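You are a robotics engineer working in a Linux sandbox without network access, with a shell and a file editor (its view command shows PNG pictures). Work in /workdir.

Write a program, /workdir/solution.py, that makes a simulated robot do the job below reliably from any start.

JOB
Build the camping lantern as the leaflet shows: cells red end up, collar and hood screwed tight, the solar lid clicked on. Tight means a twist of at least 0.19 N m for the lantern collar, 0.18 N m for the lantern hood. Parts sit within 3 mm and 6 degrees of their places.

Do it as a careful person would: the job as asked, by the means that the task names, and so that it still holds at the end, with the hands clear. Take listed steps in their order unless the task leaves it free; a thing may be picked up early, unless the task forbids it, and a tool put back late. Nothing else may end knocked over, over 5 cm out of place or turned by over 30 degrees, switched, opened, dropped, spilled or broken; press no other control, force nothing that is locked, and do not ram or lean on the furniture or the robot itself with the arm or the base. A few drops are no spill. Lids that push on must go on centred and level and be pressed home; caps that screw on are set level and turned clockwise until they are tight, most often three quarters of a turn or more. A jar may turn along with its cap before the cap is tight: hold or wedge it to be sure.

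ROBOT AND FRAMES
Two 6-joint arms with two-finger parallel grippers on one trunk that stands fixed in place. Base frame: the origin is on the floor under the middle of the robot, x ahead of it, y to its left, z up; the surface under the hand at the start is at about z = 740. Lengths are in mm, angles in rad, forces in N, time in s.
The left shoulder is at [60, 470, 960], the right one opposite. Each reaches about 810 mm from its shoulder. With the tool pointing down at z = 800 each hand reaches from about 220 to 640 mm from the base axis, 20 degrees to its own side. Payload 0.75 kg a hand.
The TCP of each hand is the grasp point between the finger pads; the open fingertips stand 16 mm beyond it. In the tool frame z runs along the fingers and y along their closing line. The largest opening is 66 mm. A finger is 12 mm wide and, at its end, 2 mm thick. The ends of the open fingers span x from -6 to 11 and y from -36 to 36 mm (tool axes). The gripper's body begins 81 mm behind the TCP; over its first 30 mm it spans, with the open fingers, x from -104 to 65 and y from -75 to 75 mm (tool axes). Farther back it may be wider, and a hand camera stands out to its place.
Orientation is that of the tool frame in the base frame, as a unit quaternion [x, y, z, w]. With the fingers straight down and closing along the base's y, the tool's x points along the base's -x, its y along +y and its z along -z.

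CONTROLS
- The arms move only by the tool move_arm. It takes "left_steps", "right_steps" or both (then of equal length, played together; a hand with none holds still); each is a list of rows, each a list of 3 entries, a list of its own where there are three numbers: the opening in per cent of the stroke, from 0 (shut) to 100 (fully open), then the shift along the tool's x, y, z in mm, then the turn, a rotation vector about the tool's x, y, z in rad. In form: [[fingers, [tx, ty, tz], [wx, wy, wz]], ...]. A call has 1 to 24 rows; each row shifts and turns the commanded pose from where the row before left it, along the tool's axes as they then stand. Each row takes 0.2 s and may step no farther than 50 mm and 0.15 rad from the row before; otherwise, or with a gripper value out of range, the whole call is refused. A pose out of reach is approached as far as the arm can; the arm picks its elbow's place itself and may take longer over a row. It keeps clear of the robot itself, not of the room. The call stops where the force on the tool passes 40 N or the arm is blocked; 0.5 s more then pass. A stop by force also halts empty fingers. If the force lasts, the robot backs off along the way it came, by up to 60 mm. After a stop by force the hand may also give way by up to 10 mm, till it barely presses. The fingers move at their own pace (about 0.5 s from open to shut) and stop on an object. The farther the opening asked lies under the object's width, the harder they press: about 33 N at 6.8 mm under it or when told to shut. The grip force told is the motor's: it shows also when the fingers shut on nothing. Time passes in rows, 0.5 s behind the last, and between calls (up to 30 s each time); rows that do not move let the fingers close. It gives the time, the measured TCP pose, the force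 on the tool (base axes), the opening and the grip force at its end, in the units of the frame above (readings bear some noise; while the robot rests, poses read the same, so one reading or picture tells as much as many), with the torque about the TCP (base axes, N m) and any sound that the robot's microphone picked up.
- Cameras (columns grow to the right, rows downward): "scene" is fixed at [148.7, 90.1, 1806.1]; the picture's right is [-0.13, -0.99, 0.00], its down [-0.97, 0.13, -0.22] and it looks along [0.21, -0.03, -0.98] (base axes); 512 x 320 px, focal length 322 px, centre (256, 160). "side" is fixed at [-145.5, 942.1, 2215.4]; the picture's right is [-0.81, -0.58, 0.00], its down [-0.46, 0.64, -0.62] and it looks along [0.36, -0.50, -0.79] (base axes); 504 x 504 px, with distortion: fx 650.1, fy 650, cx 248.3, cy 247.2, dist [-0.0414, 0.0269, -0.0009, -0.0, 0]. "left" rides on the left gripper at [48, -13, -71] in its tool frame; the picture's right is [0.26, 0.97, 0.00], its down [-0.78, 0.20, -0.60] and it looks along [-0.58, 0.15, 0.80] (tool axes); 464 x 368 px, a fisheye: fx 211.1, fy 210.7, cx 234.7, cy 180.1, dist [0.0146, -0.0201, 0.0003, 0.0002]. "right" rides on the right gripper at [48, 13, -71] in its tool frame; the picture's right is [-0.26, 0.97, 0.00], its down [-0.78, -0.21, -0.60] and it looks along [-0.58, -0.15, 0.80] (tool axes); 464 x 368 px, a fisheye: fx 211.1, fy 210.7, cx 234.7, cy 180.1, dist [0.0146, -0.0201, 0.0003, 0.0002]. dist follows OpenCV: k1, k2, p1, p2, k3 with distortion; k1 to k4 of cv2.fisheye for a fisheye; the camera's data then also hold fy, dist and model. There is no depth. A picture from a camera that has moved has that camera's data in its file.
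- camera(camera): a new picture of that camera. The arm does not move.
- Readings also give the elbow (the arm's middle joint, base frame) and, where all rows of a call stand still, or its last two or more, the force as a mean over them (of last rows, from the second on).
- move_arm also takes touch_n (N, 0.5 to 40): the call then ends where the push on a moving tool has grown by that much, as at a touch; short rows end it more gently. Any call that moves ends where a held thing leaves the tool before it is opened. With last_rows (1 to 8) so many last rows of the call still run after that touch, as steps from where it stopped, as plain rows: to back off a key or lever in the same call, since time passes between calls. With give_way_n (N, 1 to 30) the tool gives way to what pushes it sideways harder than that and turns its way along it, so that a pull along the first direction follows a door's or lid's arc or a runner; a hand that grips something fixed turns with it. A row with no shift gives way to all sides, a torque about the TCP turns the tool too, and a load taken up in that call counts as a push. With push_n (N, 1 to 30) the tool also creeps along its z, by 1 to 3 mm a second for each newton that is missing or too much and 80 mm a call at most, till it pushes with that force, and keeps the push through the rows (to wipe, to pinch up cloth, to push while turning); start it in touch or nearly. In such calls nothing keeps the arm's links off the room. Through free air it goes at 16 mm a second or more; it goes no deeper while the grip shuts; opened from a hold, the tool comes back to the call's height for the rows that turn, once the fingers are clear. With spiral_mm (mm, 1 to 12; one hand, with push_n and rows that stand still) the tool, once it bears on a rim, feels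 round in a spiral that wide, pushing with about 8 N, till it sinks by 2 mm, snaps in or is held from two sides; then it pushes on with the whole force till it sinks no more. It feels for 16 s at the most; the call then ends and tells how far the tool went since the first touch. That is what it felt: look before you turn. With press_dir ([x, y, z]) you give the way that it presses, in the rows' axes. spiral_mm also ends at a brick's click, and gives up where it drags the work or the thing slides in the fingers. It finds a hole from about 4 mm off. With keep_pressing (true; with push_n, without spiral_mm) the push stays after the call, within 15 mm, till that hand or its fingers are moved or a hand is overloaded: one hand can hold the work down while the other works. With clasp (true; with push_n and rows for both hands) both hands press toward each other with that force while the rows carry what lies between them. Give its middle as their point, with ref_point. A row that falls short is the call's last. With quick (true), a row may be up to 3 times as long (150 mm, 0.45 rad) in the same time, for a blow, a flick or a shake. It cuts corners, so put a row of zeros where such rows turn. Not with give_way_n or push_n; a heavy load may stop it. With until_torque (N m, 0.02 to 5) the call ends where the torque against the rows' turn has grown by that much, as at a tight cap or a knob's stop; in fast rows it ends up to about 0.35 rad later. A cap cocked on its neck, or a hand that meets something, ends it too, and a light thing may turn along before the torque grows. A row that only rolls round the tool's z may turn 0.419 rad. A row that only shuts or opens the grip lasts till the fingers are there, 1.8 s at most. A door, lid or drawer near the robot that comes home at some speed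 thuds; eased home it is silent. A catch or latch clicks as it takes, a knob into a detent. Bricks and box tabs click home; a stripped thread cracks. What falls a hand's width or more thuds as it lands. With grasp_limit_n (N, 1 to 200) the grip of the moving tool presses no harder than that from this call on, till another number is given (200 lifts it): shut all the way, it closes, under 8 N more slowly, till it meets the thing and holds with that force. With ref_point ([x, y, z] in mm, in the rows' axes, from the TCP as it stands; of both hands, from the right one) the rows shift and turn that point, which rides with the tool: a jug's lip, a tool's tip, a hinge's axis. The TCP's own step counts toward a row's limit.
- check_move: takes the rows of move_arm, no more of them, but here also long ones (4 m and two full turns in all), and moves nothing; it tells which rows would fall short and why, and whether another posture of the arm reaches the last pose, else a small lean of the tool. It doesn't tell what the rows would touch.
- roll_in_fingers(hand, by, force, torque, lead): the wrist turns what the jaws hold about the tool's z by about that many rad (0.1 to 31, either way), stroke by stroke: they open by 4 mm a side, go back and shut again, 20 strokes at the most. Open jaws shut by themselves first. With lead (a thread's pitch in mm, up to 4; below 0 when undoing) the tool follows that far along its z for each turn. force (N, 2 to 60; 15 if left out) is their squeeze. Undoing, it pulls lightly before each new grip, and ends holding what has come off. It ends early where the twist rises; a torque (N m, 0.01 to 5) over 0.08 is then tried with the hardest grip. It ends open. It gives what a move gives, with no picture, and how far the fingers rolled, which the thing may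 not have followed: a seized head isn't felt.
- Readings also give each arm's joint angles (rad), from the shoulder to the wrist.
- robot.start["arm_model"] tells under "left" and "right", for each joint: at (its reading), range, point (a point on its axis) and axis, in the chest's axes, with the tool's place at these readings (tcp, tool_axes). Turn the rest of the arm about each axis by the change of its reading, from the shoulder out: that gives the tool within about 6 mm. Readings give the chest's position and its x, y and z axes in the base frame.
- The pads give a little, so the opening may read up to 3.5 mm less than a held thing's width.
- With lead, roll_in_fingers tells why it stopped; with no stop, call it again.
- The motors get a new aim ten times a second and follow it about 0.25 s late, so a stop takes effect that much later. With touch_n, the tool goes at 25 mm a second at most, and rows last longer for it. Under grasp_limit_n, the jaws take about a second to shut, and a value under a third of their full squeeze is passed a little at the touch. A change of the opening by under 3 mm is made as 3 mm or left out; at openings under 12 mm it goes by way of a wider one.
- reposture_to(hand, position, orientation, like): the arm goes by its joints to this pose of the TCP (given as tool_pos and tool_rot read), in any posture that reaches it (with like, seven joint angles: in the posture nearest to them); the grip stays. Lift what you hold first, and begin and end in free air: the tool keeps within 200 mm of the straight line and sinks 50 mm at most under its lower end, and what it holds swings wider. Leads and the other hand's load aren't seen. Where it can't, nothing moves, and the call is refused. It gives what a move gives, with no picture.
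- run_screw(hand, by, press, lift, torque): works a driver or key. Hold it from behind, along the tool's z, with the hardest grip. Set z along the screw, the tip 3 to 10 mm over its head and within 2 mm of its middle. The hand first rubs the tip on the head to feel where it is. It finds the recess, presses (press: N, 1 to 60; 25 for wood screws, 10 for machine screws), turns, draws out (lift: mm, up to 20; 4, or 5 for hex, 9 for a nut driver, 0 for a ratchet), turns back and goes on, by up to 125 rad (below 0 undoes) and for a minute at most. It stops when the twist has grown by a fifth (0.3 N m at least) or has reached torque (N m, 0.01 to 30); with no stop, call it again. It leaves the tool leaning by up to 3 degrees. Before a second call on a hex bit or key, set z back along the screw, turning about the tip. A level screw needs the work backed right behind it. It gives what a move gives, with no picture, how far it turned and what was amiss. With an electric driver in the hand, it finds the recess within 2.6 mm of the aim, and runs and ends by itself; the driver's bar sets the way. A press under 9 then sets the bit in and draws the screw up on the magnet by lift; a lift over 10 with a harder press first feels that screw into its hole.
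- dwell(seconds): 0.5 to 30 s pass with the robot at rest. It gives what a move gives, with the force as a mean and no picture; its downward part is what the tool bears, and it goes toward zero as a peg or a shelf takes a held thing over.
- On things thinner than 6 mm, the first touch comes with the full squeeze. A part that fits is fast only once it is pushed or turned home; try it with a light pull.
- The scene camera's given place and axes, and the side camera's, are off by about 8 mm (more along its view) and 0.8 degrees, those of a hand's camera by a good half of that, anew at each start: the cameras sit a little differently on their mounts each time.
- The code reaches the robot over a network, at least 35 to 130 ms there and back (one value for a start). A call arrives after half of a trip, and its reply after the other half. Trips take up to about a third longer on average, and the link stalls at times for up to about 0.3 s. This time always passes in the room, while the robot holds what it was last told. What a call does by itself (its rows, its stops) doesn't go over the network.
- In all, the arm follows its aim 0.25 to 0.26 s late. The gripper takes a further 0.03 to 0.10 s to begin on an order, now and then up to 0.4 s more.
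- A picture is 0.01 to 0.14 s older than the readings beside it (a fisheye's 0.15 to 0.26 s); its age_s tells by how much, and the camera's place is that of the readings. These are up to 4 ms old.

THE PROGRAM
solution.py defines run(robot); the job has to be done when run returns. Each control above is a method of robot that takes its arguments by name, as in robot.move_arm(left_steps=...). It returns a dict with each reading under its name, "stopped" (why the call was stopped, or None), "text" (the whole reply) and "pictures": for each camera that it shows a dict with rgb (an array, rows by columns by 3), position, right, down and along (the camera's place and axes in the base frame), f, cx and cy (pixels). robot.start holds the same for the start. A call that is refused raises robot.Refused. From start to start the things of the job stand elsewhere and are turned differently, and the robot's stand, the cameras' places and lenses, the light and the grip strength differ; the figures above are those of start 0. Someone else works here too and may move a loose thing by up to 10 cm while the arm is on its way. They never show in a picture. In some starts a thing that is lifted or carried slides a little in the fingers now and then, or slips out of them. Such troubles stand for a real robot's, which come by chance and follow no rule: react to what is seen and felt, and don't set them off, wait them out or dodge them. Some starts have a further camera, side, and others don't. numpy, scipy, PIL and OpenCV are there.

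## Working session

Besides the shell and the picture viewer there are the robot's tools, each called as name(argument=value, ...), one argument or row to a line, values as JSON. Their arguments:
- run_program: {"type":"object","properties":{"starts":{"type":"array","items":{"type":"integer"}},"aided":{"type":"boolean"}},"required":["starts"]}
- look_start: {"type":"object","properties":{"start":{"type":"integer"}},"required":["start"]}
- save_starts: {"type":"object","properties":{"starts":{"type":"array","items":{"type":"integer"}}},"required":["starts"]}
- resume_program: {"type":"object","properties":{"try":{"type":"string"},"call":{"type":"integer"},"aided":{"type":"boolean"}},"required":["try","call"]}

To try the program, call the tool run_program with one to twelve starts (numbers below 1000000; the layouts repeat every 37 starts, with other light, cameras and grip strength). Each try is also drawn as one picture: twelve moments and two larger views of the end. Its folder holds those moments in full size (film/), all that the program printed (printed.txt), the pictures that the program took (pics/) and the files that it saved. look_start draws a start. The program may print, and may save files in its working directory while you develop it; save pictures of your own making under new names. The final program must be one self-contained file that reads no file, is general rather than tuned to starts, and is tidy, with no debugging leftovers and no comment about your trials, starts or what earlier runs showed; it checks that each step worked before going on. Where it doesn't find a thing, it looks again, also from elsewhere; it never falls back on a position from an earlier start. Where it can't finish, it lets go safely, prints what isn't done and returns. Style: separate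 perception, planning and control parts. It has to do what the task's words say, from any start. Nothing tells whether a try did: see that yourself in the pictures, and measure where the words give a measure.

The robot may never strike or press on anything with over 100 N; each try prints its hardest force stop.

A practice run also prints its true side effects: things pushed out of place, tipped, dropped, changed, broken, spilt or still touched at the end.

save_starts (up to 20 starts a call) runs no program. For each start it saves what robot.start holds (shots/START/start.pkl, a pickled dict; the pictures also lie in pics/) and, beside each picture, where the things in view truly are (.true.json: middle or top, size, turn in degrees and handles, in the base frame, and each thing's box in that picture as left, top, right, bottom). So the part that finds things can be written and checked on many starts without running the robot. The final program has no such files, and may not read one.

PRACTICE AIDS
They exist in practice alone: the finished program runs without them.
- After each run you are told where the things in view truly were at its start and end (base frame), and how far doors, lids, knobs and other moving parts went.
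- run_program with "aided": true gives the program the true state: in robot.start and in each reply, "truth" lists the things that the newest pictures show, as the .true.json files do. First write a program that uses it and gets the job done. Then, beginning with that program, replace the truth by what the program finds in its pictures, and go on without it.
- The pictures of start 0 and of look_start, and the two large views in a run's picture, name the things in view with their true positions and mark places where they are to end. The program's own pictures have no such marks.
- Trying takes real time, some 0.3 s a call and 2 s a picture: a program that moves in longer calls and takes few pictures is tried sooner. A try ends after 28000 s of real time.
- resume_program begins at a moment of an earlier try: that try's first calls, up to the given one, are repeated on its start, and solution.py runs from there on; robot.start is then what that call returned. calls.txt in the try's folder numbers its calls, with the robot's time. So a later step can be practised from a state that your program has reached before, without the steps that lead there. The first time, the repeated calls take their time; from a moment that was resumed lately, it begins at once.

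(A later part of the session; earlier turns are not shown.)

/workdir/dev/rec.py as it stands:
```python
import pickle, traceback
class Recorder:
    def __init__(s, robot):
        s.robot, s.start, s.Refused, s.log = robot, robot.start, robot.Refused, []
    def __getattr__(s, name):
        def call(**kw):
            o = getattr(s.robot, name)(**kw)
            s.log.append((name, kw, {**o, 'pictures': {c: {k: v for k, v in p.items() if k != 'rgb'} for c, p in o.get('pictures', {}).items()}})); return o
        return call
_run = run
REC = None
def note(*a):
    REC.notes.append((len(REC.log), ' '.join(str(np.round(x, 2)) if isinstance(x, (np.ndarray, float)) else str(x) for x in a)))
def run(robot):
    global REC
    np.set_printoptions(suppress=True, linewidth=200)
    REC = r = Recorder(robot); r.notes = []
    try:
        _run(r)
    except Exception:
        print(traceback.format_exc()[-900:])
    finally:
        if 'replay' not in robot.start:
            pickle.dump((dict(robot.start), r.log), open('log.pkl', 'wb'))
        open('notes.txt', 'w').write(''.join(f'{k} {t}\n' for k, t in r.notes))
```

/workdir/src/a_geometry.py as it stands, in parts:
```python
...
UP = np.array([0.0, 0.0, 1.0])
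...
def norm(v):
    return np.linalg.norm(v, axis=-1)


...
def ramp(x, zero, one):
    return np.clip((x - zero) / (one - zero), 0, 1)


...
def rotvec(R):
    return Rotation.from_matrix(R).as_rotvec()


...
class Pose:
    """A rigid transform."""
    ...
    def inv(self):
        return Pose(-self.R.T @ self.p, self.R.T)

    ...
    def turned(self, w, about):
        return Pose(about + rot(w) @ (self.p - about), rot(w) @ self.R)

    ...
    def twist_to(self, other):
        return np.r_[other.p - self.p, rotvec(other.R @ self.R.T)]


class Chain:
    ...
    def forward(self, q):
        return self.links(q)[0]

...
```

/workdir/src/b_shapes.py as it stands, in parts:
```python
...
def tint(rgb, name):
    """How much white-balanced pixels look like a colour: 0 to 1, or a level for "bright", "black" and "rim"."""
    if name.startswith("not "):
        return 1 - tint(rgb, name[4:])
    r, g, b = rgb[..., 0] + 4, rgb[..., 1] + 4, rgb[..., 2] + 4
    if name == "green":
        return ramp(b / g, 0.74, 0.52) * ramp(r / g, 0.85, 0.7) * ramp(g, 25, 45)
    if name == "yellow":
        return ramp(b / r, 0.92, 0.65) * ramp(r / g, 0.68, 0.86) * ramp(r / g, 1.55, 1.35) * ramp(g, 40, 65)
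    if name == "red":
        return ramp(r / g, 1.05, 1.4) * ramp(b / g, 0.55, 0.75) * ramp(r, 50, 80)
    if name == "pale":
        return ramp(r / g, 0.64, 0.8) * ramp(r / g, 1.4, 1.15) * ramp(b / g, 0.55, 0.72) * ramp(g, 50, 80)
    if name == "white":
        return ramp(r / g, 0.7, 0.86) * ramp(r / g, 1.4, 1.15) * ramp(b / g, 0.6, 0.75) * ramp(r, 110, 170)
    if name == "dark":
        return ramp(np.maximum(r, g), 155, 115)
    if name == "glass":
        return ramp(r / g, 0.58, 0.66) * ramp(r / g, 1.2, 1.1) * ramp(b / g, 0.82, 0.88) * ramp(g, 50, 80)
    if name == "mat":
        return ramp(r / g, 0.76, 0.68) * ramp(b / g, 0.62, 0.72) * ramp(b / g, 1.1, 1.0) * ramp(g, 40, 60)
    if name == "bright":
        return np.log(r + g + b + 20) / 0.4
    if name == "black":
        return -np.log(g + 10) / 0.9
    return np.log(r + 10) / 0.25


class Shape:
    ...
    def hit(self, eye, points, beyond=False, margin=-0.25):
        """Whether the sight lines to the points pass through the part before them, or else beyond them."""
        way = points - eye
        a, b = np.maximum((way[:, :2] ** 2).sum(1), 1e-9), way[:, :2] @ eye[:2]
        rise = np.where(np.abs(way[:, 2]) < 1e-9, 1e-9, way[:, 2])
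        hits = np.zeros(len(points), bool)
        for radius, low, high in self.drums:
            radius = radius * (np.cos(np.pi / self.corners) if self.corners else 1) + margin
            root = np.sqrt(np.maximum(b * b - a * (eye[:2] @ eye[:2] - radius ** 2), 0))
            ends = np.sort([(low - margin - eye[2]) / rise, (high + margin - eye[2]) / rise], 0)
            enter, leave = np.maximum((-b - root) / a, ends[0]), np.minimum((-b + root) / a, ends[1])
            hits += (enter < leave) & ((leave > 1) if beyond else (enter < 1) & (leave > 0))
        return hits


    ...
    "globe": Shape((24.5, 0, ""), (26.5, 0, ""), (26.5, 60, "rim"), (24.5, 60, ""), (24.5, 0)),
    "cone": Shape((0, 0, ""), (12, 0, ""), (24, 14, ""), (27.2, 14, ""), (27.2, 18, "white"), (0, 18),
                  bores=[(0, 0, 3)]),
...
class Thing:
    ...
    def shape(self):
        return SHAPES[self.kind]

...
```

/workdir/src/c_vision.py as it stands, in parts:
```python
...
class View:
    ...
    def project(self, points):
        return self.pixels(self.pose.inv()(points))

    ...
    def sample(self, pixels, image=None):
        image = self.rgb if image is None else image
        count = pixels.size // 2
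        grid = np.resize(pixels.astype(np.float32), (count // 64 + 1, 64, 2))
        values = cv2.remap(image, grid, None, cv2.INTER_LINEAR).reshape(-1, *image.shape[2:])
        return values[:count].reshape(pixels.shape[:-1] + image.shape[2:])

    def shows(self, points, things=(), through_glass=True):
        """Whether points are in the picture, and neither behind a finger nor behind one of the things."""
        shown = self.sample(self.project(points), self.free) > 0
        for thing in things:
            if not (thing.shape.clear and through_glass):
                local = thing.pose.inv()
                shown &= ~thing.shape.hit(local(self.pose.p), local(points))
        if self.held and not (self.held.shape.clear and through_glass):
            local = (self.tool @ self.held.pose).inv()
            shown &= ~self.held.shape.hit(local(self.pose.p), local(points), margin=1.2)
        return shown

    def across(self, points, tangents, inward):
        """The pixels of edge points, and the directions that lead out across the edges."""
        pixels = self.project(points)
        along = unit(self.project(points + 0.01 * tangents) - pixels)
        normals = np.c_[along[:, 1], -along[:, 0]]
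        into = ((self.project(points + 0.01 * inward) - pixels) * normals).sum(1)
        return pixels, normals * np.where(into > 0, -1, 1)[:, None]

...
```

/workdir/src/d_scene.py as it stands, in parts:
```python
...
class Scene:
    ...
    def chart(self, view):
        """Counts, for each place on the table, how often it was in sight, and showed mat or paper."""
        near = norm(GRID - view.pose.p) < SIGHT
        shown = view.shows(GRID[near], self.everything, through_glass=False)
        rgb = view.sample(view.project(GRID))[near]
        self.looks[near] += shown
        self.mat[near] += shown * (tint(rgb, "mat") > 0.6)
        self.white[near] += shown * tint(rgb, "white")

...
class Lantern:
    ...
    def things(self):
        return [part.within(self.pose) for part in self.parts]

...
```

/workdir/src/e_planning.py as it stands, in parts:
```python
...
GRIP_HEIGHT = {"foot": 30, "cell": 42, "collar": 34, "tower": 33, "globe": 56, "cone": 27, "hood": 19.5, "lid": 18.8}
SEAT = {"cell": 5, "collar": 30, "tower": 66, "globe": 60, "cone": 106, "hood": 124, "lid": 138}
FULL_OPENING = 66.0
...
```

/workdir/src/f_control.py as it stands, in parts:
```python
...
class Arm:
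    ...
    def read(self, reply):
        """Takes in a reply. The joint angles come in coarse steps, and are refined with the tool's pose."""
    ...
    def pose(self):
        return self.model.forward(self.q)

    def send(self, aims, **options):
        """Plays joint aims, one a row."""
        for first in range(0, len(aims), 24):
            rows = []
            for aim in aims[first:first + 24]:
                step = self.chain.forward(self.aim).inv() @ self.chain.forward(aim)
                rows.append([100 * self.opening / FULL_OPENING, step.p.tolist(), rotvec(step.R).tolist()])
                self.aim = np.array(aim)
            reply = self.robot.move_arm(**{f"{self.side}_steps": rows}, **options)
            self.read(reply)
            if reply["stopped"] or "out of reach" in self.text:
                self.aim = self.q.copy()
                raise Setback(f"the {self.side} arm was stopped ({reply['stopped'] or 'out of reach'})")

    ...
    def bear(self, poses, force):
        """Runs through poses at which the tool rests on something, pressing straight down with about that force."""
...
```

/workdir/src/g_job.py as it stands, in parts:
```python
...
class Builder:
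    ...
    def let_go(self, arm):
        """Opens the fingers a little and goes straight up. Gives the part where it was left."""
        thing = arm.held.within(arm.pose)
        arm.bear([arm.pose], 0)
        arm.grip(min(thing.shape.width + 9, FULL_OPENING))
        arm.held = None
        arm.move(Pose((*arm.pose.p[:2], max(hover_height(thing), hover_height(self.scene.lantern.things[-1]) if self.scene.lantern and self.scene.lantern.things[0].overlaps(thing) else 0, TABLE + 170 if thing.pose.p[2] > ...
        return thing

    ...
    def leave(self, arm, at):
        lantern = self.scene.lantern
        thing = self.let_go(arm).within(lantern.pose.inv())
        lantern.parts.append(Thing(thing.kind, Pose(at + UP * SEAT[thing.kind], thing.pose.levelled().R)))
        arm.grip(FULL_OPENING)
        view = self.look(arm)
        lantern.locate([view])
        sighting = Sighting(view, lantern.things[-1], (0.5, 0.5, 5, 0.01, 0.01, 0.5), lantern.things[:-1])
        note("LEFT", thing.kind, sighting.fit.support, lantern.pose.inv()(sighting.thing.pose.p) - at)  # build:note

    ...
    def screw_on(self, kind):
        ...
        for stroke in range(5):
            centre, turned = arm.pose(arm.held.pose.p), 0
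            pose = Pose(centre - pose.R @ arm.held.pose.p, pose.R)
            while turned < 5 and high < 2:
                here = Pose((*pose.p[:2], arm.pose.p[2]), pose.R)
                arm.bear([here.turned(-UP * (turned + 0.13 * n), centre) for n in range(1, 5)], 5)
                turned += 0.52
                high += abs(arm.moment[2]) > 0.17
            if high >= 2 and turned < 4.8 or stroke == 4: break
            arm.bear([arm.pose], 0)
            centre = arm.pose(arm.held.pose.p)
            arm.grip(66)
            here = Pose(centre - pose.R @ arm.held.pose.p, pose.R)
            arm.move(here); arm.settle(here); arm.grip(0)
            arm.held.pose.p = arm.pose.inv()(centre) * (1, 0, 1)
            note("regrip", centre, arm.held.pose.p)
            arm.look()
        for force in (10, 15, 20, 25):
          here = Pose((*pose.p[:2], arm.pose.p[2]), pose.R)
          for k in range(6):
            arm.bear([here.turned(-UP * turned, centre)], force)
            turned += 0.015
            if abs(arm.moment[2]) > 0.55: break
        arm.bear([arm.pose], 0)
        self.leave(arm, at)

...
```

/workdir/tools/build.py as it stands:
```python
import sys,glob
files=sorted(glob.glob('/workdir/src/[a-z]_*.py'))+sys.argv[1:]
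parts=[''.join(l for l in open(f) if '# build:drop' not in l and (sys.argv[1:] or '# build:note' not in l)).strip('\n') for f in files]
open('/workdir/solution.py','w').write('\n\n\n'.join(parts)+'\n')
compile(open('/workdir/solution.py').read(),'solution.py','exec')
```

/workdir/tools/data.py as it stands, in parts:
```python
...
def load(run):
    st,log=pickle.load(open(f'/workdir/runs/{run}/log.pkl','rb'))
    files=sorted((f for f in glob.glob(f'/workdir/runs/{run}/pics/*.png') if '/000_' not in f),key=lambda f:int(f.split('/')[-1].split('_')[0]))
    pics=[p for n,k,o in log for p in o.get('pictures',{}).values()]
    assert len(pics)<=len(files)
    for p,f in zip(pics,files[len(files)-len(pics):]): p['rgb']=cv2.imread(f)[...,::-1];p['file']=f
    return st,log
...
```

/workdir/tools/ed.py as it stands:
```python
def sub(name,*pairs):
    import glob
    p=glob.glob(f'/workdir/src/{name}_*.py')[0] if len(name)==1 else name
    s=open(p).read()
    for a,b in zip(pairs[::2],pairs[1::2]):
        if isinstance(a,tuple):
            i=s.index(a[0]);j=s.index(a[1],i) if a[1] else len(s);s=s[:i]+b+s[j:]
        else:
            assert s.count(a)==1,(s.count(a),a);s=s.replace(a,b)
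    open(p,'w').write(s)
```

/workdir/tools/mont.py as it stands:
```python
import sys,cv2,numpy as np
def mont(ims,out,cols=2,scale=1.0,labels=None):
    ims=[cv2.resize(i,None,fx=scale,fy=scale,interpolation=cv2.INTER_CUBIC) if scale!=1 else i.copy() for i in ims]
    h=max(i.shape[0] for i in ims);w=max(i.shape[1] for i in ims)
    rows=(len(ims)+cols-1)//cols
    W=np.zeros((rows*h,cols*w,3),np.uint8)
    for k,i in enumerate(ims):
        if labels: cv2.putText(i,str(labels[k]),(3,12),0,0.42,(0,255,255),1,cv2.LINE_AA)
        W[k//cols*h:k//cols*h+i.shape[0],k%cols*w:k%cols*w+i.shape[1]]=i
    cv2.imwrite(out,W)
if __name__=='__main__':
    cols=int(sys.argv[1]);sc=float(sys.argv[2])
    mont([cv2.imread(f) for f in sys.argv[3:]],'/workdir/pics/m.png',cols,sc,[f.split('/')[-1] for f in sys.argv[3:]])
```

```bash
cd /workdir && cat > tools/bear.py <<'E'
import sys,re
on=False
for l in open(f'/workdir/runs/{sys.argv[1]}/notes.txt'):
    if '  bear' in l:
        v=[[float(x) for x in g.split()] for g in re.findall(r'\[([^\]]*)\]',l)]
        print(l.split()[0],'F',l.split()[2],'xy %.1f %.1f z %.2f'%tuple(v[0]),'roll',l.split('roll')[1].split()[0],'lag %d'%v[2][5],'Fz %.0f'%v[3][2],'Mz %.2f'%v[4][2],l.split(']')[-1].strip())
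    elif '  go' not in l and any(k in l for k in ('regrip','LEFT','SOUND','PECK')): print(l.strip())
E
python3 tools/bear.py 009_start7 | awk '$1>290'; grep -v "  go" runs/009_start7/notes.txt | tail -22
```

```text
310 PECK collar [0. 0.] [ 1.05 -0.48  0.05]
318 PECK collar [-0.2  0. ] [ 0.02 -0.77 -2.99]
321 F 5 xy 334.9 -0.4 z 807.36 roll 2.26 lag 10 Fz 10 Mz 0.05 57.0
322 F 5 xy 334.7 -0.2 z 807.19 roll 1.73 lag 7 Fz 10 Mz 0.09 57.0
323 F 5 xy 334.6 0.3 z 806.96 roll 1.22 lag 13 Fz 9 Mz 0.09 57.0
324 F 5 xy 334.8 0.7 z 806.48 roll 0.69 lag 6 Fz 10 Mz 0.10 57.0
325 F 5 xy 335.1 0.9 z 806.43 roll 0.19 lag 13 Fz 10 Mz 0.09 57.0
326 F 5 xy 335.4 1.1 z 806.54 roll -0.33 lag 11 Fz 9 Mz 0.08 57.0
327 F 5 xy 336.2 0.9 z 806.33 roll -0.84 lag 14 Fz 9 Mz 0.08 57.0
328 F 5 xy 336.6 0.3 z 806.01 roll -1.35 lag 14 Fz 13 Mz 0.13 57.0
329 F 5 xy 336.9 0.1 z 805.65 roll -1.88 lag 8 Fz 12 Mz 0.10 57.0
330 F 5 xy 336.8 -0.2 z 805.33 roll -2.40 lag 11 Fz 10 Mz 0.05 57.0
331 F 0 xy 336.7 -0.2 z 805.45 roll -2.40 lag -4 Fz 3 Mz 0.01 57.0
344 regrip [336.16   0.25 772.96] [-1.22  0.   31.78]
347 F 5 xy 334.9 -0.3 z 804.46 roll 2.25 lag 6 Fz 7 Mz 0.07 55.7
348 F 5 xy 334.7 0.1 z 804.22 roll 1.73 lag 7 Fz 9 Mz 0.09 55.7
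349 F 5 xy 334.6 0.4 z 803.87 roll 1.21 lag 9 Fz 9 Mz 0.11 55.7
350 F 5 xy 334.9 0.8 z 803.65 roll 0.70 lag 8 Fz 10 Mz 0.07 55.7
351 F 5 xy 334.8 1.1 z 803.54 roll 0.19 lag 13 Fz 10 Mz 0.09 55.7
352 F 5 xy 335.6 1.3 z 803.62 roll -0.33 lag 10 Fz 8 Mz 0.11 55.7
353 F 5 xy 336.2 1.3 z 803.16 roll -0.84 lag 13 Fz 10 Mz 0.10 55.7
354 F 5 xy 336.4 1.0 z 802.94 roll -1.35 lag 14 Fz 12 Mz 0.11 55.7
355 F 5 xy 336.7 0.5 z 802.61 roll -1.87 lag 15 Fz 12 Mz 0.05 55.7
356 F 5 xy 336.4 0.2 z 802.48 roll -2.40 lag 12 Fz 8 Mz 0.08 55.7
357 F 0 xy 336.4 0.1 z 802.58 roll -2.40 lag -2 Fz 3 Mz -0.01 55.7
363 regrip [335.89   0.49 770.78] [-0.72 -0.   31.07]
366 F 5 xy 335.4 0.8 z 801.68 roll 2.26 lag 10 Fz 7 Mz 0.06 57.0
367 F 5 xy 335.0 1.1 z 801.44 roll 1.74 lag 14 Fz 8 Mz 0.05 57.0
368 F 5 xy 333.4 1.7 z 801.41 roll 1.22 lag 15 Fz 7 Mz 0.06 57.0
369 F 5 xy 332.8 2.8 z 800.93 roll 0.69 lag 8 Fz 10 Mz 0.11 57.0
370 F 5 xy 336.2 5.8 z 800.55 roll 0.19 lag 22 Fz 10 Mz 0.29 57.0
371 F 5 xy 343.1 8.6 z 800.65 roll -0.32 lag 20 Fz 9 Mz 0.30 57.0
372 F 10 xy 343.2 8.5 z 800.50 roll -0.32 lag 14 Fz 15 Mz 0.13 57.0
373 F 10 xy 343.2 8.4 z 800.44 roll -0.33 lag 22 Fz 14 Mz 0.34 57.0
374 F 10 xy 343.2 8.3 z 800.48 roll -0.35 lag 17 Fz 15 Mz 0.31 57.0
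375 F 10 xy 343.4 8.2 z 800.47 roll -0.36 lag 20 Fz 13 Mz 0.30 57.0
376 F 10 xy 343.5 8.1 z 800.47 roll -0.38 lag 18 Fz 14 Mz 0.34 57.0
377 F 10 xy 343.5 8.0 z 800.41 roll -0.39 lag 25 Fz 14 Mz 0.30 57.0
378 F 15 xy 343.5 7.9 z 800.28 roll -0.41 lag 17 Fz 20 Mz 0.31 57.0
379 F 15 xy 343.5 7.9 z 800.28 roll -0.42 lag 23 Fz 19 Mz 0.33 57.0
380 F 15 xy 343.5 7.8 z 800.30 roll -0.43 lag 22 Fz 19 Mz 0.34 57.0
381 F 15 xy 343.6 7.7 z 800.23 roll -0.45 lag 20 Fz 19 Mz 0.33 57.0
382 F 15 xy 343.5 7.6 z 800.15 roll -0.47 lag 18 Fz 20 Mz 0.37 57.0
383 F 15 xy 343.5 7.6 z 800.15 roll -0.48 lag 23 Fz 19 Mz 0.36 57.0
384 F 20 xy 343.4 7.4 z 798.12 roll -0.51 lag 8 Fz 21 Mz 0.14 57.0
385 F 20 xy 343.3 7.3 z 798.21 roll -0.51 lag 16 Fz 20 Mz 0.33 57.0
386 F 20 xy 343.3 7.3 z 798.13 roll -0.53 lag 20 Fz 22 Mz 0.38 57.0
387 F 20 xy 343.3 7.3 z 798.14 roll -0.54 lag 18 Fz 21 Mz 0.38 57.0
388 F 20 xy 343.3 7.2 z 798.14 roll -0.56 lag 15 Fz 20 Mz 0.40 57.0
389 F 20 xy 343.2 7.3 z 798.17 roll -0.57 lag 19 Fz 20 Mz 0.30 57.0
390 F 25 xy 343.3 7.2 z 798.07 roll -0.59 lag 19 Fz 25 Mz 0.35 57.0
391 F 25 xy 343.2 7.2 z 798.00 roll -0.60 lag 16 Fz 25 Mz 0.40 57.0
392 F 25 xy 343.3 7.1 z 797.93 roll -0.61 lag 21 Fz 28 Mz 0.29 57.0
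393 F 25 xy 343.2 7.0 z 797.94 roll -0.63 lag 19 Fz 26 Mz 0.36 57.0
394 F 25 xy 343.2 6.9 z 797.82 roll -0.64 lag 20 Fz 28 Mz 0.35 57.0
395 F 25 xy 343.2 7.0 z 797.79 roll -0.66 lag 16 Fz 26 Mz 0.36 57.0
396 F 0 xy 343.0 6.7 z 798.14 roll -0.67 lag -4 Fz 2 Mz -0.10 57.0
397 F 0 xy 342.9 6.7 z 798.24 roll -0.67 lag 0 Fz 2 Mz 0.04 57.0
402 LEFT collar 0.85 [-0.26  0.41 32.03]
432 PECK tower [0. 0.] [ 0.54 -0.23 -3.35]
447 F 0 xy 344.9 7.7 z 839.42 roll 1.80 lag 0 Fz 4 Mz 0.03 18.9
452 LEFT tower 0.7 [ 0.16 -0.28 68.17]
499 PECK globe [0. 0.] [-0.1   0.72 -4.7 ]
501 F 0 xy 345.2 5.6 z 856.96 roll 1.77 lag 0 Fz 3 Mz 0.01 52.8
506 LEFT globe 0.38 [ 0.03  0.04 59.86]
432 PECK tower [0. 0.] [ 0.54 -0.23 -3.35]
446 short 0.84
447   bear 0 [344.93   7.72 839.42] [ 0.33 -0.2  -0.01] [ 0. -0.  0.  1. -2.  0.] roll 1.80 [ 2.8 -4.   4.2] [0.13 0.11 0.03] 18.9 
452 lantern 0.73 162 [ 0.15 -0.08 -0.06  0.    0.   -0.05] [342.8    6.56 740.34]
452 LEFT tower 0.7 [ 0.16 -0.28 68.17]
453 TAKE globe right [ 371.06 -145.95  740.07] 46.16 0.0 0.0
456 locate globe 1.0 1.0 [ 0.19 -0.09 -0.1 ]
464 gap globe 52.8
466 held 1.0 53 [ 2.73 -0.1  55.96] [ 2.07 -0.03 56.15] [-0.  0. -1.]
470 inhand 0.82 51 [ 0.09 -0.11 -0.16  0.2   0.04 -0.02] [0.6  0.29 0.27 0.01 0.01 0.05]
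470 lantern 0.95 103 [ 0.57  0.15 -0.37  0.    0.    0.13] [343.37   6.71 739.98]
499 PECK globe [0. 0.] [-0.1   0.72 -4.7 ]
500 short 1.27
501   bear 0 [345.18   5.59 856.96] [-0.05 -0.07 -0.1 ] [-0. -0.  1.  1. -1. -0.] roll 1.77 [2.  3.1 3.1] [-0.2   0.16  0.01] 52.8 
506 lantern 0.47 235 [ 0.32 -0.17 -0.03 -0.   -0.   -0.18] [343.69   6.54 739.95]
506 LEFT globe 0.38 [ 0.03  0.04 59.86]
506 TAKE cone right [438.12 -44.35 739.97] 378.38 0.0 0.42
509 locate cone 0.66900027 0.92 [ 0.2  -0.4  -0.21]
513 gap cone 53.4
515 held 0.69 68 [ 1.   -0.25 26.22] [ 1.65 -0.02 26.27] [ 0. -0. -1.]
519 inhand 0.55 67 [ 0.34 -0.01 -0.3   0.07 -0.34  0.01] [0.4  0.13 0.43 0.01 0.01 0.05]
519 lantern 0.24 165 [ 0.85 -0.01  0.24  0.   -0.    0.1 ] [344.54   6.52 740.19]
```

```bash
cd /workdir && cat > tools/tr.py <<'E'
import pickle,sys
st,log=pickle.load(open(f'/workdir/runs/{sys.argv[1]}/log.pkl','rb'))
first=True
for k,(n,kw,o) in enumerate(log):
    if int(sys.argv[2])<=k+1<=int(sys.argv[3]) and 'truth' in o:
        T=[t for t in o['truth'] if any(w in t['name'] for w in sys.argv[4:])]
        s=[(t['name'].split()[-1],t['centre'],t['yaw'],t['tilt']) for t in T]
        if first and T: print(T[0]);first=False;last=None
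        if first or s!=last: print(k+1,n,*s)
        last=s
E
python3 tools/tr.py 009_start7 300 405 foot collar; python3 tools/bear.py 009_start13 | awk '$1>290' | tail -48 | head -42;  python3 tools/bear.py 009_start35 | tail -36
```

```text
{'name': 'lantern foot', 'centre': [329.0, -1.0, 760.0], 'size': [58.0, 58.0, 40.0], 'yaw': 144.0, 'tilt': 0, 'foot_top_z': [740.0, 780.0]}
300 camera ('foot', [329.0, -1.0, 760.0], 144.0, 0) ('collar', [326.0, 47.0, 856.0], 33.0, 1)
301 move_arm ('foot', [329.0, -1.0, 760.0], 144.0, 0) ('collar', [329.0, 1.0, 846.0], 33.0, 0)
302 move_arm ('foot', [329.0, -1.0, 760.0], 144.0, 0) ('collar', [330.0, 0.0, 847.0], 33.0, 0)
303 move_arm ('foot', [329.0, -1.0, 760.0], 144.0, 0) ('collar', [331.0, 1.0, 848.0], 33.0, 0)
304 move_arm ('foot', [329.0, -1.0, 760.0], 144.0, 0) ('collar', [330.0, 0.0, 851.0], 33.0, 1)
305 move_arm ('foot', [329.0, -1.0, 760.0], 144.0, 0) ('collar', [328.0, -1.0, 847.0], 33.0, 1)
306 move_arm ('foot', [329.0, -1.0, 760.0], 144.0, 0) ('collar', [328.0, 0.0, 842.0], 33.0, 1)
307 move_arm ('foot', [329.0, -1.0, 760.0], 144.0, 0) ('collar', [330.0, -1.0, 840.0], 33.0, 1)
308 move_arm ('foot', [329.0, -1.0, 760.0], 144.0, 0) ('collar', [329.0, 0.0, 835.0], 33.0, 1)
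309 move_arm ('foot', [329.0, -1.0, 760.0], 144.0, 0) ('collar', [330.0, -1.0, 834.0], 33.0, 1)
310 move_arm ('foot', [329.0, 0.0, 760.0], 143.0, 1) ('collar', [330.0, -1.0, 833.0], 33.0, 1)
311 move_arm ('foot', [329.0, -1.0, 760.0], 143.0, 0) ('collar', [329.0, 1.0, 833.0], 33.0, 0)
312 move_arm ('foot', [329.0, -1.0, 760.0], 143.0, 0) ('collar', [329.0, 0.0, 835.0], 33.0, 0)
316 move_arm ('foot', [329.0, -1.0, 760.0], 143.0, 0) ('collar', [328.0, 1.0, 833.0], 33.0, 0)
317 move_arm ('foot', [329.0, -1.0, 760.0], 143.0, 0) ('collar', [329.0, -1.0, 833.0], 33.0, 1)
318 move_arm ('foot', [329.0, -1.0, 760.0], 143.0, 0) ('collar', [329.0, -1.0, 831.0], 33.0, 1)
319 move_arm ('foot', [329.0, -1.0, 760.0], 143.0, 0) ('collar', [329.0, -1.0, 828.0], 33.0, 0)
321 move_arm ('foot', [329.0, -1.0, 760.0], 143.0, 0) ('collar', [329.0, -1.0, 828.0], 4.0, 0)
322 move_arm ('foot', [329.0, -1.0, 760.0], 143.0, 0) ('collar', [329.0, -1.0, 828.0], -26.0, 0)
323 move_arm ('foot', [329.0, -1.0, 760.0], 143.0, 0) ('collar', [329.0, -1.0, 828.0], -56.0, 0)
324 move_arm ('foot', [329.0, -1.0, 760.0], 143.0, 0) ('collar', [329.0, -1.0, 828.0], -86.0, 0)
325 move_arm ('foot', [329.0, -1.0, 760.0], 142.0, 0) ('collar', [329.0, -1.0, 827.0], -115.0, 0)
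326 move_arm ('foot', [329.0, -1.0, 760.0], 142.0, 0) ('collar', [329.0, -1.0, 827.0], -145.0, 0)
327 move_arm ('foot', [329.0, -1.0, 760.0], 141.0, 0) ('collar', [330.0, -1.0, 827.0], -175.0, 1)
328 move_arm ('foot', [329.0, -1.0, 760.0], 141.0, 0) ('collar', [330.0, -1.0, 827.0], 156.0, 1)
329 move_arm ('foot', [330.0, -1.0, 760.0], 140.0, 0) ('collar', [330.0, -1.0, 827.0], 125.0, 0)
330 move_arm ('foot', [330.0, -1.0, 760.0], 140.0, 0) ('collar', [330.0, -1.0, 826.0], 96.0, 0)
347 move_arm ('foot', [329.0, -1.0, 760.0], 138.0, 0) ('collar', [329.0, -1.0, 826.0], 66.0, 0)
348 move_arm ('foot', [329.0, -1.0, 760.0], 138.0, 0) ('collar', [329.0, -1.0, 826.0], 36.0, 0)
349 move_arm ('foot', [329.0, -1.0, 760.0], 138.0, 0) ('collar', [329.0, -1.0, 826.0], 7.0, 0)
350 move_arm ('foot', [329.0, -1.0, 760.0], 137.0, 0) ('collar', [329.0, -1.0, 825.0], -23.0, 0)
351 move_arm ('foot', [329.0, -1.0, 760.0], 137.0, 0) ('collar', [329.0, -1.0, 825.0], -53.0, 0)
352 move_arm ('foot', [329.0, -1.0, 760.0], 137.0, 0) ('collar', [330.0, -1.0, 825.0], -83.0, 1)
353 move_arm ('foot', [329.0, -1.0, 760.0], 136.0, 1) ('collar', [330.0, -1.0, 825.0], -112.0, 1)
354 move_arm ('foot', [329.0, -1.0, 760.0], 136.0, 0) ('collar', [330.0, -1.0, 825.0], -142.0, 0)
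355 move_arm ('foot', [329.0, -1.0, 760.0], 136.0, 0) ('collar', [330.0, -1.0, 824.0], -172.0, 0)
356 move_arm ('foot', [329.0, -1.0, 760.0], 136.0, 0) ('collar', [329.0, -1.0, 824.0], 158.0, 0)
363 move_arm ('foot', [330.0, 0.0, 760.0], 136.0, 0) ('collar', [330.0, -1.0, 824.0], 158.0, 0)
364 dwell ('foot', [330.0, 0.0, 760.0], 136.0, 0) ('collar', [330.0, 0.0, 824.0], 158.0, 0)
366 move_arm ('foot', [329.0, 0.0, 760.0], 134.0, 0) ('collar', [329.0, 0.0, 824.0], 129.0, 0)
367 move_arm ('foot', [329.0, -1.0, 760.0], 133.0, 0) ('collar', [329.0, 0.0, 824.0], 99.0, 0)
368 move_arm ('foot', [327.0, 0.0, 760.0], 129.0, 1) ('collar', [327.0, 1.0, 824.0], 70.0, 1)
369 move_arm ('foot', [327.0, 1.0, 760.0], 126.0, 0) ('collar', [327.0, 1.0, 823.0], 39.0, 0)
370 move_arm ('foot', [330.0, 4.0, 760.0], 112.0, 0) ('collar', [330.0, 4.0, 823.0], 11.0, 0)
371 move_arm ('foot', [337.0, 7.0, 760.0], 85.0, 0) ('collar', [337.0, 7.0, 823.0], -18.0, 0)
372 move_arm ('foot', [337.0, 7.0, 760.0], 85.0, 0) ('collar', [337.0, 7.0, 823.0], -19.0, 0)
374 move_arm ('foot', [337.0, 7.0, 760.0], 84.0, 0) ('collar', [337.0, 7.0, 823.0], -20.0, 0)
375 move_arm ('foot', [337.0, 7.0, 760.0], 83.0, 0) ('collar', [337.0, 7.0, 823.0], -21.0, 0)
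376 move_arm ('foot', [337.0, 7.0, 760.0], 82.0, 0) ('collar', [337.0, 7.0, 823.0], -22.0, 0)
377 move_arm ('foot', [337.0, 7.0, 760.0], 82.0, 0) ('collar', [337.0, 6.0, 823.0], -22.0, 0)
378 move_arm ('foot', [337.0, 6.0, 760.0], 81.0, 0) ('collar', [337.0, 6.0, 823.0], -23.0, 0)
379 move_arm ('foot', [337.0, 6.0, 760.0], 81.0, 0) ('collar', [337.0, 6.0, 823.0], -24.0, 0)
380 move_arm ('foot', [337.0, 6.0, 760.0], 80.0, 0) ('collar', [337.0, 6.0, 823.0], -25.0, 0)
381 move_arm ('foot', [337.0, 6.0, 760.0], 80.0, 0) ('collar', [337.0, 6.0, 823.0], -26.0, 0)
382 move_arm ('foot', [337.0, 6.0, 760.0], 79.0, 0) ('collar', [337.0, 6.0, 823.0], -26.0, 0)
383 move_arm ('foot', [337.0, 6.0, 760.0], 78.0, 0) ('collar', [337.0, 6.0, 823.0], -27.0, 0)
384 move_arm ('foot', [337.0, 6.0, 760.0], 78.0, 0) ('collar', [337.0, 6.0, 823.0], -28.0, 0)
385 move_arm ('foot', [337.0, 6.0, 760.0], 77.0, 0) ('collar', [337.0, 6.0, 823.0], -28.0, 0)
386 move_arm ('foot', [337.0, 6.0, 760.0], 77.0, 0) ('collar', [337.0, 6.0, 823.0], -29.0, 0)
387 move_arm ('foot', [337.0, 6.0, 760.0], 76.0, 0) ('collar', [337.0, 6.0, 823.0], -30.0, 0)
388 move_arm ('foot', [337.0, 6.0, 760.0], 76.0, 0) ('collar', [337.0, 6.0, 823.0], -31.0, 0)
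389 move_arm ('foot', [337.0, 6.0, 760.0], 75.0, 0) ('collar', [337.0, 6.0, 823.0], -31.0, 0)
390 move_arm ('foot', [337.0, 6.0, 760.0], 74.0, 0) ('collar', [337.0, 6.0, 823.0], -32.0, 0)
391 move_arm ('foot', [337.0, 6.0, 760.0], 74.0, 0) ('collar', [337.0, 6.0, 823.0], -33.0, 0)
392 move_arm ('foot', [337.0, 6.0, 760.0], 73.0, 0) ('collar', [337.0, 6.0, 823.0], -33.0, 0)
393 move_arm ('foot', [337.0, 6.0, 760.0], 73.0, 0) ('collar', [337.0, 6.0, 823.0], -34.0, 0)
394 move_arm ('foot', [337.0, 6.0, 760.0], 72.0, 0) ('collar', [337.0, 5.0, 823.0], -35.0, 0)
395 move_arm ('foot', [337.0, 6.0, 760.0], 71.0, 0) ('collar', [337.0, 5.0, 823.0], -36.0, 0)
398 move_arm ('foot', [337.0, 5.0, 760.0], 71.0, 0) ('collar', [337.0, 5.0, 823.0], -36.0, 0)
399 move_arm ('foot', [337.0, 6.0, 760.0], 71.0, 0) ('collar', [337.0, 6.0, 823.0], -36.0, 0)
319 F 5 xy 306.2 10.4 z 806.44 roll -0.06 lag -7 Fz 12 Mz 0.09 57.0
320 F 5 xy 307.2 9.7 z 806.17 roll 0.45 lag -6 Fz 11 Mz 0.10 57.0
321 F 5 xy 308.1 8.7 z 805.88 roll 0.97 lag -5 Fz 10 Mz 0.07 57.0
322 F 5 xy 307.8 7.8 z 805.99 roll 1.49 lag -6 Fz 12 Mz 0.09 57.0
323 F 5 xy 307.1 6.7 z 805.42 roll 2.01 lag -5 Fz 11 Mz 0.05 57.0
324 F 5 xy 306.0 6.2 z 805.43 roll 2.54 lag -6 Fz 12 Mz 0.13 57.0
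325 F 0 xy 306.0 6.2 z 805.52 roll 2.54 lag 0 Fz 1 Mz -0.01 57.0
331 regrip [305.62   8.97 771.42] [ 2.71  0.   33.24]
334 F 5 xy 302.6 8.3 z 804.45 roll -2.13 lag -12 Fz 9 Mz 0.10 56.3
335 F 5 xy 302.7 9.5 z 804.13 roll -1.61 lag -12 Fz 8 Mz 0.09 56.3
336 F 5 xy 303.4 10.5 z 803.66 roll -1.09 lag -11 Fz 9 Mz 0.11 56.3
337 F 5 xy 304.7 11.2 z 803.63 roll -0.57 lag -10 Fz 9 Mz 0.11 56.3
338 F 5 xy 304.7 10.6 z 803.24 roll -0.07 lag -15 Fz 11 Mz 0.27 56.1
339 F 5 xy 308.8 10.8 z 803.15 roll 0.44 lag -17 Fz 8 Mz 0.34 55.9
340 F 10 xy 308.8 10.8 z 803.04 roll 0.45 lag -6 Fz 13 Mz 0.24 55.9
341 F 10 xy 308.7 10.6 z 803.10 roll 0.46 lag -17 Fz 13 Mz 0.25 55.9
342 F 10 xy 308.7 10.6 z 803.10 roll 0.47 lag -17 Fz 13 Mz 0.41 55.9
343 F 10 xy 308.7 10.6 z 803.05 roll 0.49 lag -17 Fz 13 Mz 0.33 55.9
344 F 10 xy 308.8 10.4 z 802.95 roll 0.50 lag -16 Fz 15 Mz 0.37 55.9
345 F 10 xy 308.8 10.4 z 802.99 roll 0.52 lag -19 Fz 16 Mz 0.40 55.9
346 F 15 xy 308.8 10.4 z 802.91 roll 0.53 lag -19 Fz 19 Mz 0.24 55.9
347 F 15 xy 308.8 10.3 z 802.91 roll 0.55 lag -16 Fz 20 Mz 0.36 55.9
348 F 15 xy 308.8 10.3 z 802.93 roll 0.56 lag -20 Fz 19 Mz 0.39 55.9
349 F 15 xy 308.8 10.2 z 802.93 roll 0.58 lag -16 Fz 20 Mz 0.40 55.9
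350 F 15 xy 308.8 10.1 z 802.88 roll 0.59 lag -18 Fz 19 Mz 0.40 55.9
351 F 15 xy 308.8 10.2 z 802.91 roll 0.61 lag -16 Fz 18 Mz 0.41 55.9
352 F 20 xy 308.8 10.0 z 802.67 roll 0.62 lag -17 Fz 22 Mz 0.34 55.9
353 F 20 xy 308.8 10.0 z 802.67 roll 0.63 lag -19 Fz 23 Mz 0.39 55.9
354 F 20 xy 308.9 10.0 z 802.69 roll 0.65 lag -19 Fz 23 Mz 0.38 55.9
355 F 20 xy 308.9 9.9 z 802.67 roll 0.67 lag -15 Fz 24 Mz 0.36 55.9
356 F 20 xy 308.9 9.9 z 802.67 roll 0.68 lag -17 Fz 23 Mz 0.32 55.9
357 F 20 xy 308.9 9.9 z 802.67 roll 0.69 lag -20 Fz 24 Mz 0.44 55.9
358 F 25 xy 309.0 9.7 z 802.56 roll 0.71 lag -20 Fz 29 Mz 0.37 55.9
359 F 25 xy 308.8 9.8 z 802.46 roll 0.73 lag -10 Fz 28 Mz 0.37 55.9
360 F 25 xy 309.0 9.7 z 802.46 roll 0.74 lag -17 Fz 29 Mz 0.30 55.9
361 F 25 xy 308.9 9.5 z 802.43 roll 0.76 lag -10 Fz 29 Mz 0.34 55.9
362 F 25 xy 309.0 9.5 z 802.45 roll 0.77 lag -18 Fz 29 Mz 0.33 55.9
363 F 25 xy 309.0 9.3 z 802.42 roll 0.79 lag -13 Fz 28 Mz 0.36 55.9
364 F 0 xy 309.0 9.2 z 802.73 roll 0.79 lag 5 Fz 4 Mz -0.01 55.9
365 F 0 xy 309.0 9.2 z 802.73 roll 0.79 lag 0 Fz 2 Mz 0.00 55.9
370 LEFT collar 0.99 [-0.03 -0.06 30.26]
394 F 0 xy 454.8 -83.8 z 774.13 roll 1.55 lag 1 Fz -1 Mz 0.05 17.2
375 F 5 xy 303.6 -17.3 z 805.72 roll -0.94 lag 10 Fz 9 Mz 0.08 56.6
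376 F 5 xy 302.9 -17.5 z 805.22 roll -1.46 lag 7 Fz 10 Mz 0.07 56.6
377 F 5 xy 303.0 -17.8 z 805.02 roll -1.97 lag 8 Fz 10 Mz 0.13 56.6
378 F 5 xy 303.2 -17.5 z 804.75 roll -2.49 lag 7 Fz 10 Mz 0.12 56.6
379 F 0 xy 303.3 -17.4 z 804.91 roll -2.50 lag -1 Fz -1 Mz 0.01 56.6
392 regrip [303.47 -17.12 770.18] [ 1.26  0.   34.6 ]
395 F 5 xy 303.8 -15.2 z 804.57 roll 2.17 lag 13 Fz 9 Mz 0.11 56.2
396 F 5 xy 303.9 -15.3 z 804.36 roll 1.65 lag 10 Fz 6 Mz 0.05 56.2
397 F 5 xy 303.5 -15.5 z 804.19 roll 1.13 lag 15 Fz 5 Mz 0.08 56.2
398 F 5 xy 302.8 -15.3 z 803.75 roll 0.61 lag 11 Fz 7 Mz 0.20 56.2
399 F 5 xy 309.9 -10.4 z 803.80 roll 0.09 lag 10 Fz 10 Mz 0.14 56.2
400 F 5 xy 314.9 -10.7 z 803.78 roll -0.42 lag 8 Fz 7 Mz 0.24 56.2
401 F 10 xy 314.9 -10.9 z 803.73 roll -0.43 lag 3 Fz 11 Mz 0.19 56.2
402 F 10 xy 314.9 -11.0 z 803.75 roll -0.44 lag 8 Fz 13 Mz 0.24 56.2
403 F 10 xy 314.9 -11.3 z 803.62 roll -0.45 lag 13 Fz 14 Mz 0.25 56.2
404 F 10 xy 314.8 -11.3 z 803.68 roll -0.46 lag 12 Fz 12 Mz 0.24 56.2
405 F 10 xy 314.9 -11.3 z 803.65 roll -0.48 lag 10 Fz 13 Mz 0.24 56.2
406 F 10 xy 314.9 -11.4 z 803.69 roll -0.49 lag 14 Fz 13 Mz 0.30 56.2
407 F 15 xy 315.0 -11.4 z 803.63 roll -0.51 lag 11 Fz 18 Mz 0.28 56.2
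408 F 15 xy 314.9 -11.4 z 803.48 roll -0.52 lag 19 Fz 19 Mz 0.25 56.2
409 F 15 xy 314.9 -11.5 z 803.44 roll -0.53 lag 20 Fz 19 Mz 0.27 56.2
410 F 15 xy 314.9 -11.5 z 803.47 roll -0.55 lag 16 Fz 18 Mz 0.33 56.2
411 F 15 xy 314.8 -11.6 z 803.48 roll -0.56 lag 17 Fz 18 Mz 0.25 56.2
412 F 15 xy 314.6 -11.6 z 803.46 roll -0.58 lag 17 Fz 19 Mz 0.28 56.2
413 F 20 xy 314.5 -11.7 z 803.32 roll -0.60 lag 13 Fz 21 Mz 0.28 56.2
414 F 20 xy 314.4 -11.7 z 803.47 roll -0.62 lag 9 Fz 22 Mz 0.33 56.2
415 F 20 xy 314.5 -11.9 z 803.42 roll -0.63 lag 13 Fz 21 Mz 0.28 56.2
416 F 20 xy 314.6 -11.8 z 803.48 roll -0.64 lag 11 Fz 21 Mz 0.29 56.2
417 F 20 xy 314.5 -11.8 z 803.52 roll -0.65 lag 18 Fz 21 Mz 0.21 56.2
418 F 20 xy 314.5 -11.8 z 803.38 roll -0.67 lag 14 Fz 21 Mz 0.36 56.2
419 F 25 xy 314.4 -11.9 z 803.27 roll -0.69 lag 11 Fz 27 Mz 0.36 56.2
420 F 25 xy 314.3 -12.0 z 803.05 roll -0.70 lag 16 Fz 28 Mz 0.29 56.2
421 F 25 xy 314.3 -12.2 z 803.10 roll -0.71 lag 17 Fz 29 Mz 0.30 56.2
422 F 25 xy 314.0 -12.2 z 802.93 roll -0.73 lag 13 Fz 27 Mz 0.37 56.2
423 F 25 xy 314.1 -12.2 z 803.13 roll -0.74 lag 16 Fz 24 Mz 0.33 56.2
424 F 25 xy 314.1 -12.2 z 803.11 roll -0.75 lag 19 Fz 25 Mz 0.39 56.2
```

```bash
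cd /workdir && f=$(ls runs/009_start7/pics/*.png | tail -5 | tr '\n' ' '); g=$(ls runs/009_start13/pics/*.png | tail -1); python3 tools/mont.py 3 1.1 $f $g
```

```text
(no output)
```

View /workdir/pics/m.png

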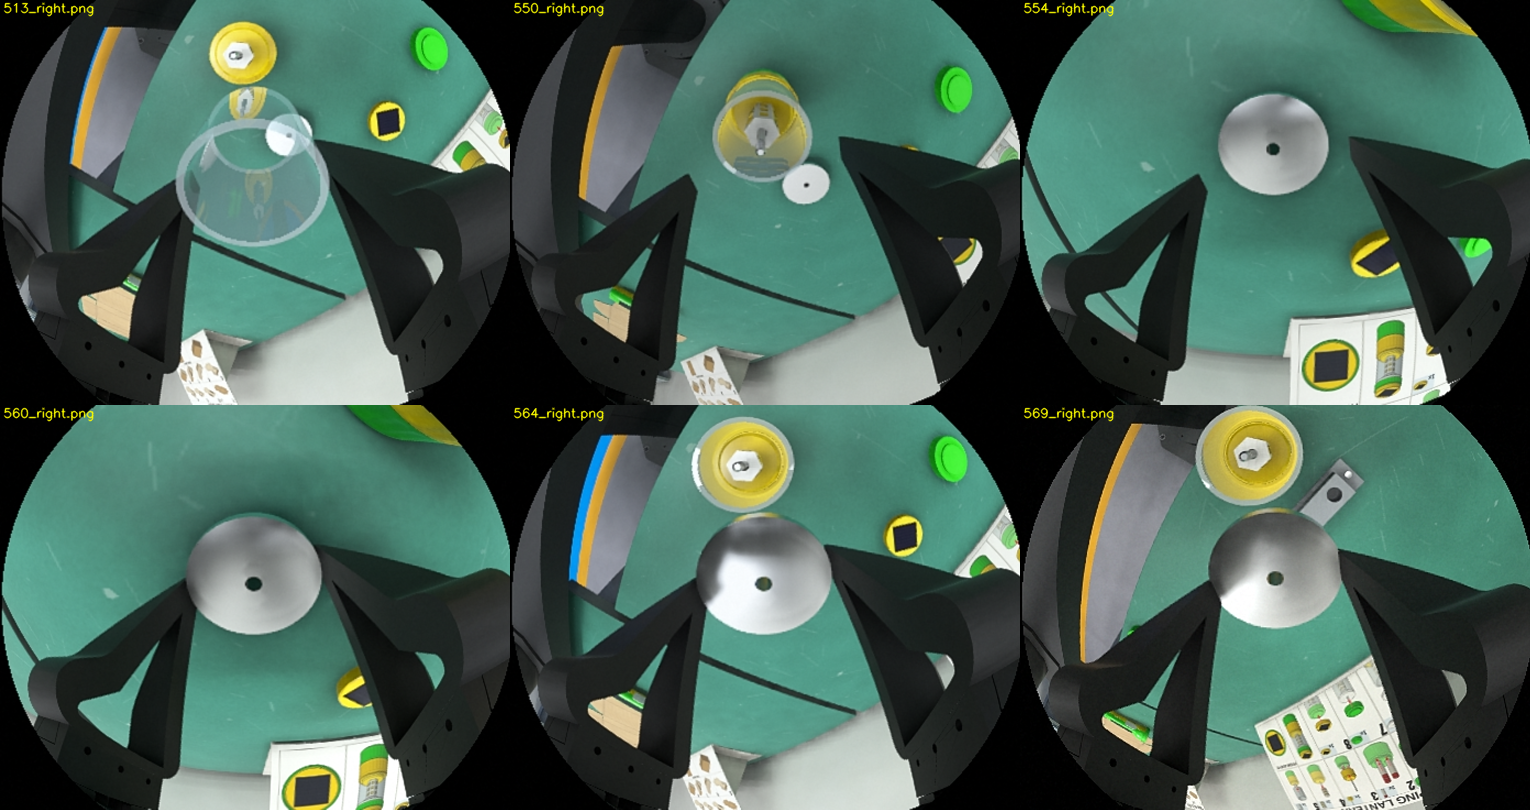

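```bash
cd /workdir/tools && cat > t.py <<'E'
from ed import sub
sub('b',
'''    if name == "white":
        return ramp(r / g, 0.7, 0.86) * ramp(r / g, 1.4, 1.15) * ramp(b / g, 0.6, 0.75) * ramp(r, 110, 170)
''','''    if name == "silver":
        return ramp(r / g, 0.7, 0.86) * ramp(r / g, 1.4, 1.15) * ramp(b / g, 0.6, 0.75)
    if name == "white":
        return tint(rgb, "silver") * ramp(r, 110, 170)
''',
'return np.log(r + 10) / 0.25','return np.log(np.minimum(r, b) + 10) / 0.25',
'(27.2, 18, "white")','(27.2, 18, "silver")',
'''            enter, leave = np.maximum((-b - root) / a, ends[0]), np.minimum((-b + root) / a, ends[1])
            hits += (enter < leave) & ((leave > 1) if beyond else (enter < 1) & (leave > 0))
''','''            near, far = (-b - root) / a, (-b + root) / a
            wall = (far - near) / 1000
            for enter, leave in ((near, near + wall), (far - wall, far)) if self.clear else ((near, far),):
                enter, leave = np.maximum(enter, ends[0]), np.minimum(leave, ends[1])
                hits |= (enter < leave) & ((leave > 1) if beyond else (enter < 1) & (leave > 0))
''')
sub('c',
('    def shows(self','    def across'),'''    def shows(self, points, things=()):
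        """Whether points are in the picture, and neither behind a finger nor behind one of the things."""
        shown = self.sample(self.project(points), self.free) > 0
        for thing in things:
            local = thing.pose.inv()
            shown &= ~thing.shape.hit(local(self.pose.p), local(points))
        if self.held:
            local = (self.tool @ self.held.pose).inv()
            shown &= ~self.held.shape.hit(local(self.pose.p), local(points), margin=1.2)
        return shown

''')
sub('d',', through_glass=False','')
sub('e','"cell": 5,','"cell": 4,')
sub('f',
('        for first in range(0, len(aims), 24):','            self.read(reply)'),'''        rows = []
        for aim in aims:
            step = self.chain.forward(self.aim).twist_to(self.chain.forward(aim))
            poses = [self.chain.forward(q) for q in np.linspace(self.aim, aim, int(max(norm(step[:3]) / 45, norm(step[3:]) / 0.14)) + 2)]
            for step in (a.inv() @ b for a, b in zip(poses, poses[1:])):
                rows.append([100 * self.opening / FULL_OPENING, step.p.tolist(), rotvec(step.R).tolist()])
            self.aim = np.array(aim)
        for first in range(0, len(rows), 24):
            reply = self.robot.move_arm(**{f"{self.side}_steps": rows[first:first + 24]}, **options)
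''')
sub('g',
('        for force in (10, 15, 20, 25):','        arm.bear([arm.pose], 0)\n        self.leave'),'''        for force in (10, 15, 20, 25):
          here = Pose((*pose.p[:2], arm.pose.p[2]), pose.R)
          arm.bear([here.turned(-UP * turned, centre)], force)
          for k in range(2):
            turned += 0.08
            arm.bear([here.turned(-UP * turned, centre)], force)
''',
'turned < 4.8','turned < 4.5',
'''        note("LEFT"''','''        if sighting.fit.support > 0.4:
            lantern.parts[-1].pose.p[:2] = lantern.pose.inv()(sighting.thing.pose.p)[:2]
        note("LEFT"''')
E
python3 t.py && cd .. && python3 tools/build.py dev/rec.py
```

```text
(no output)
```

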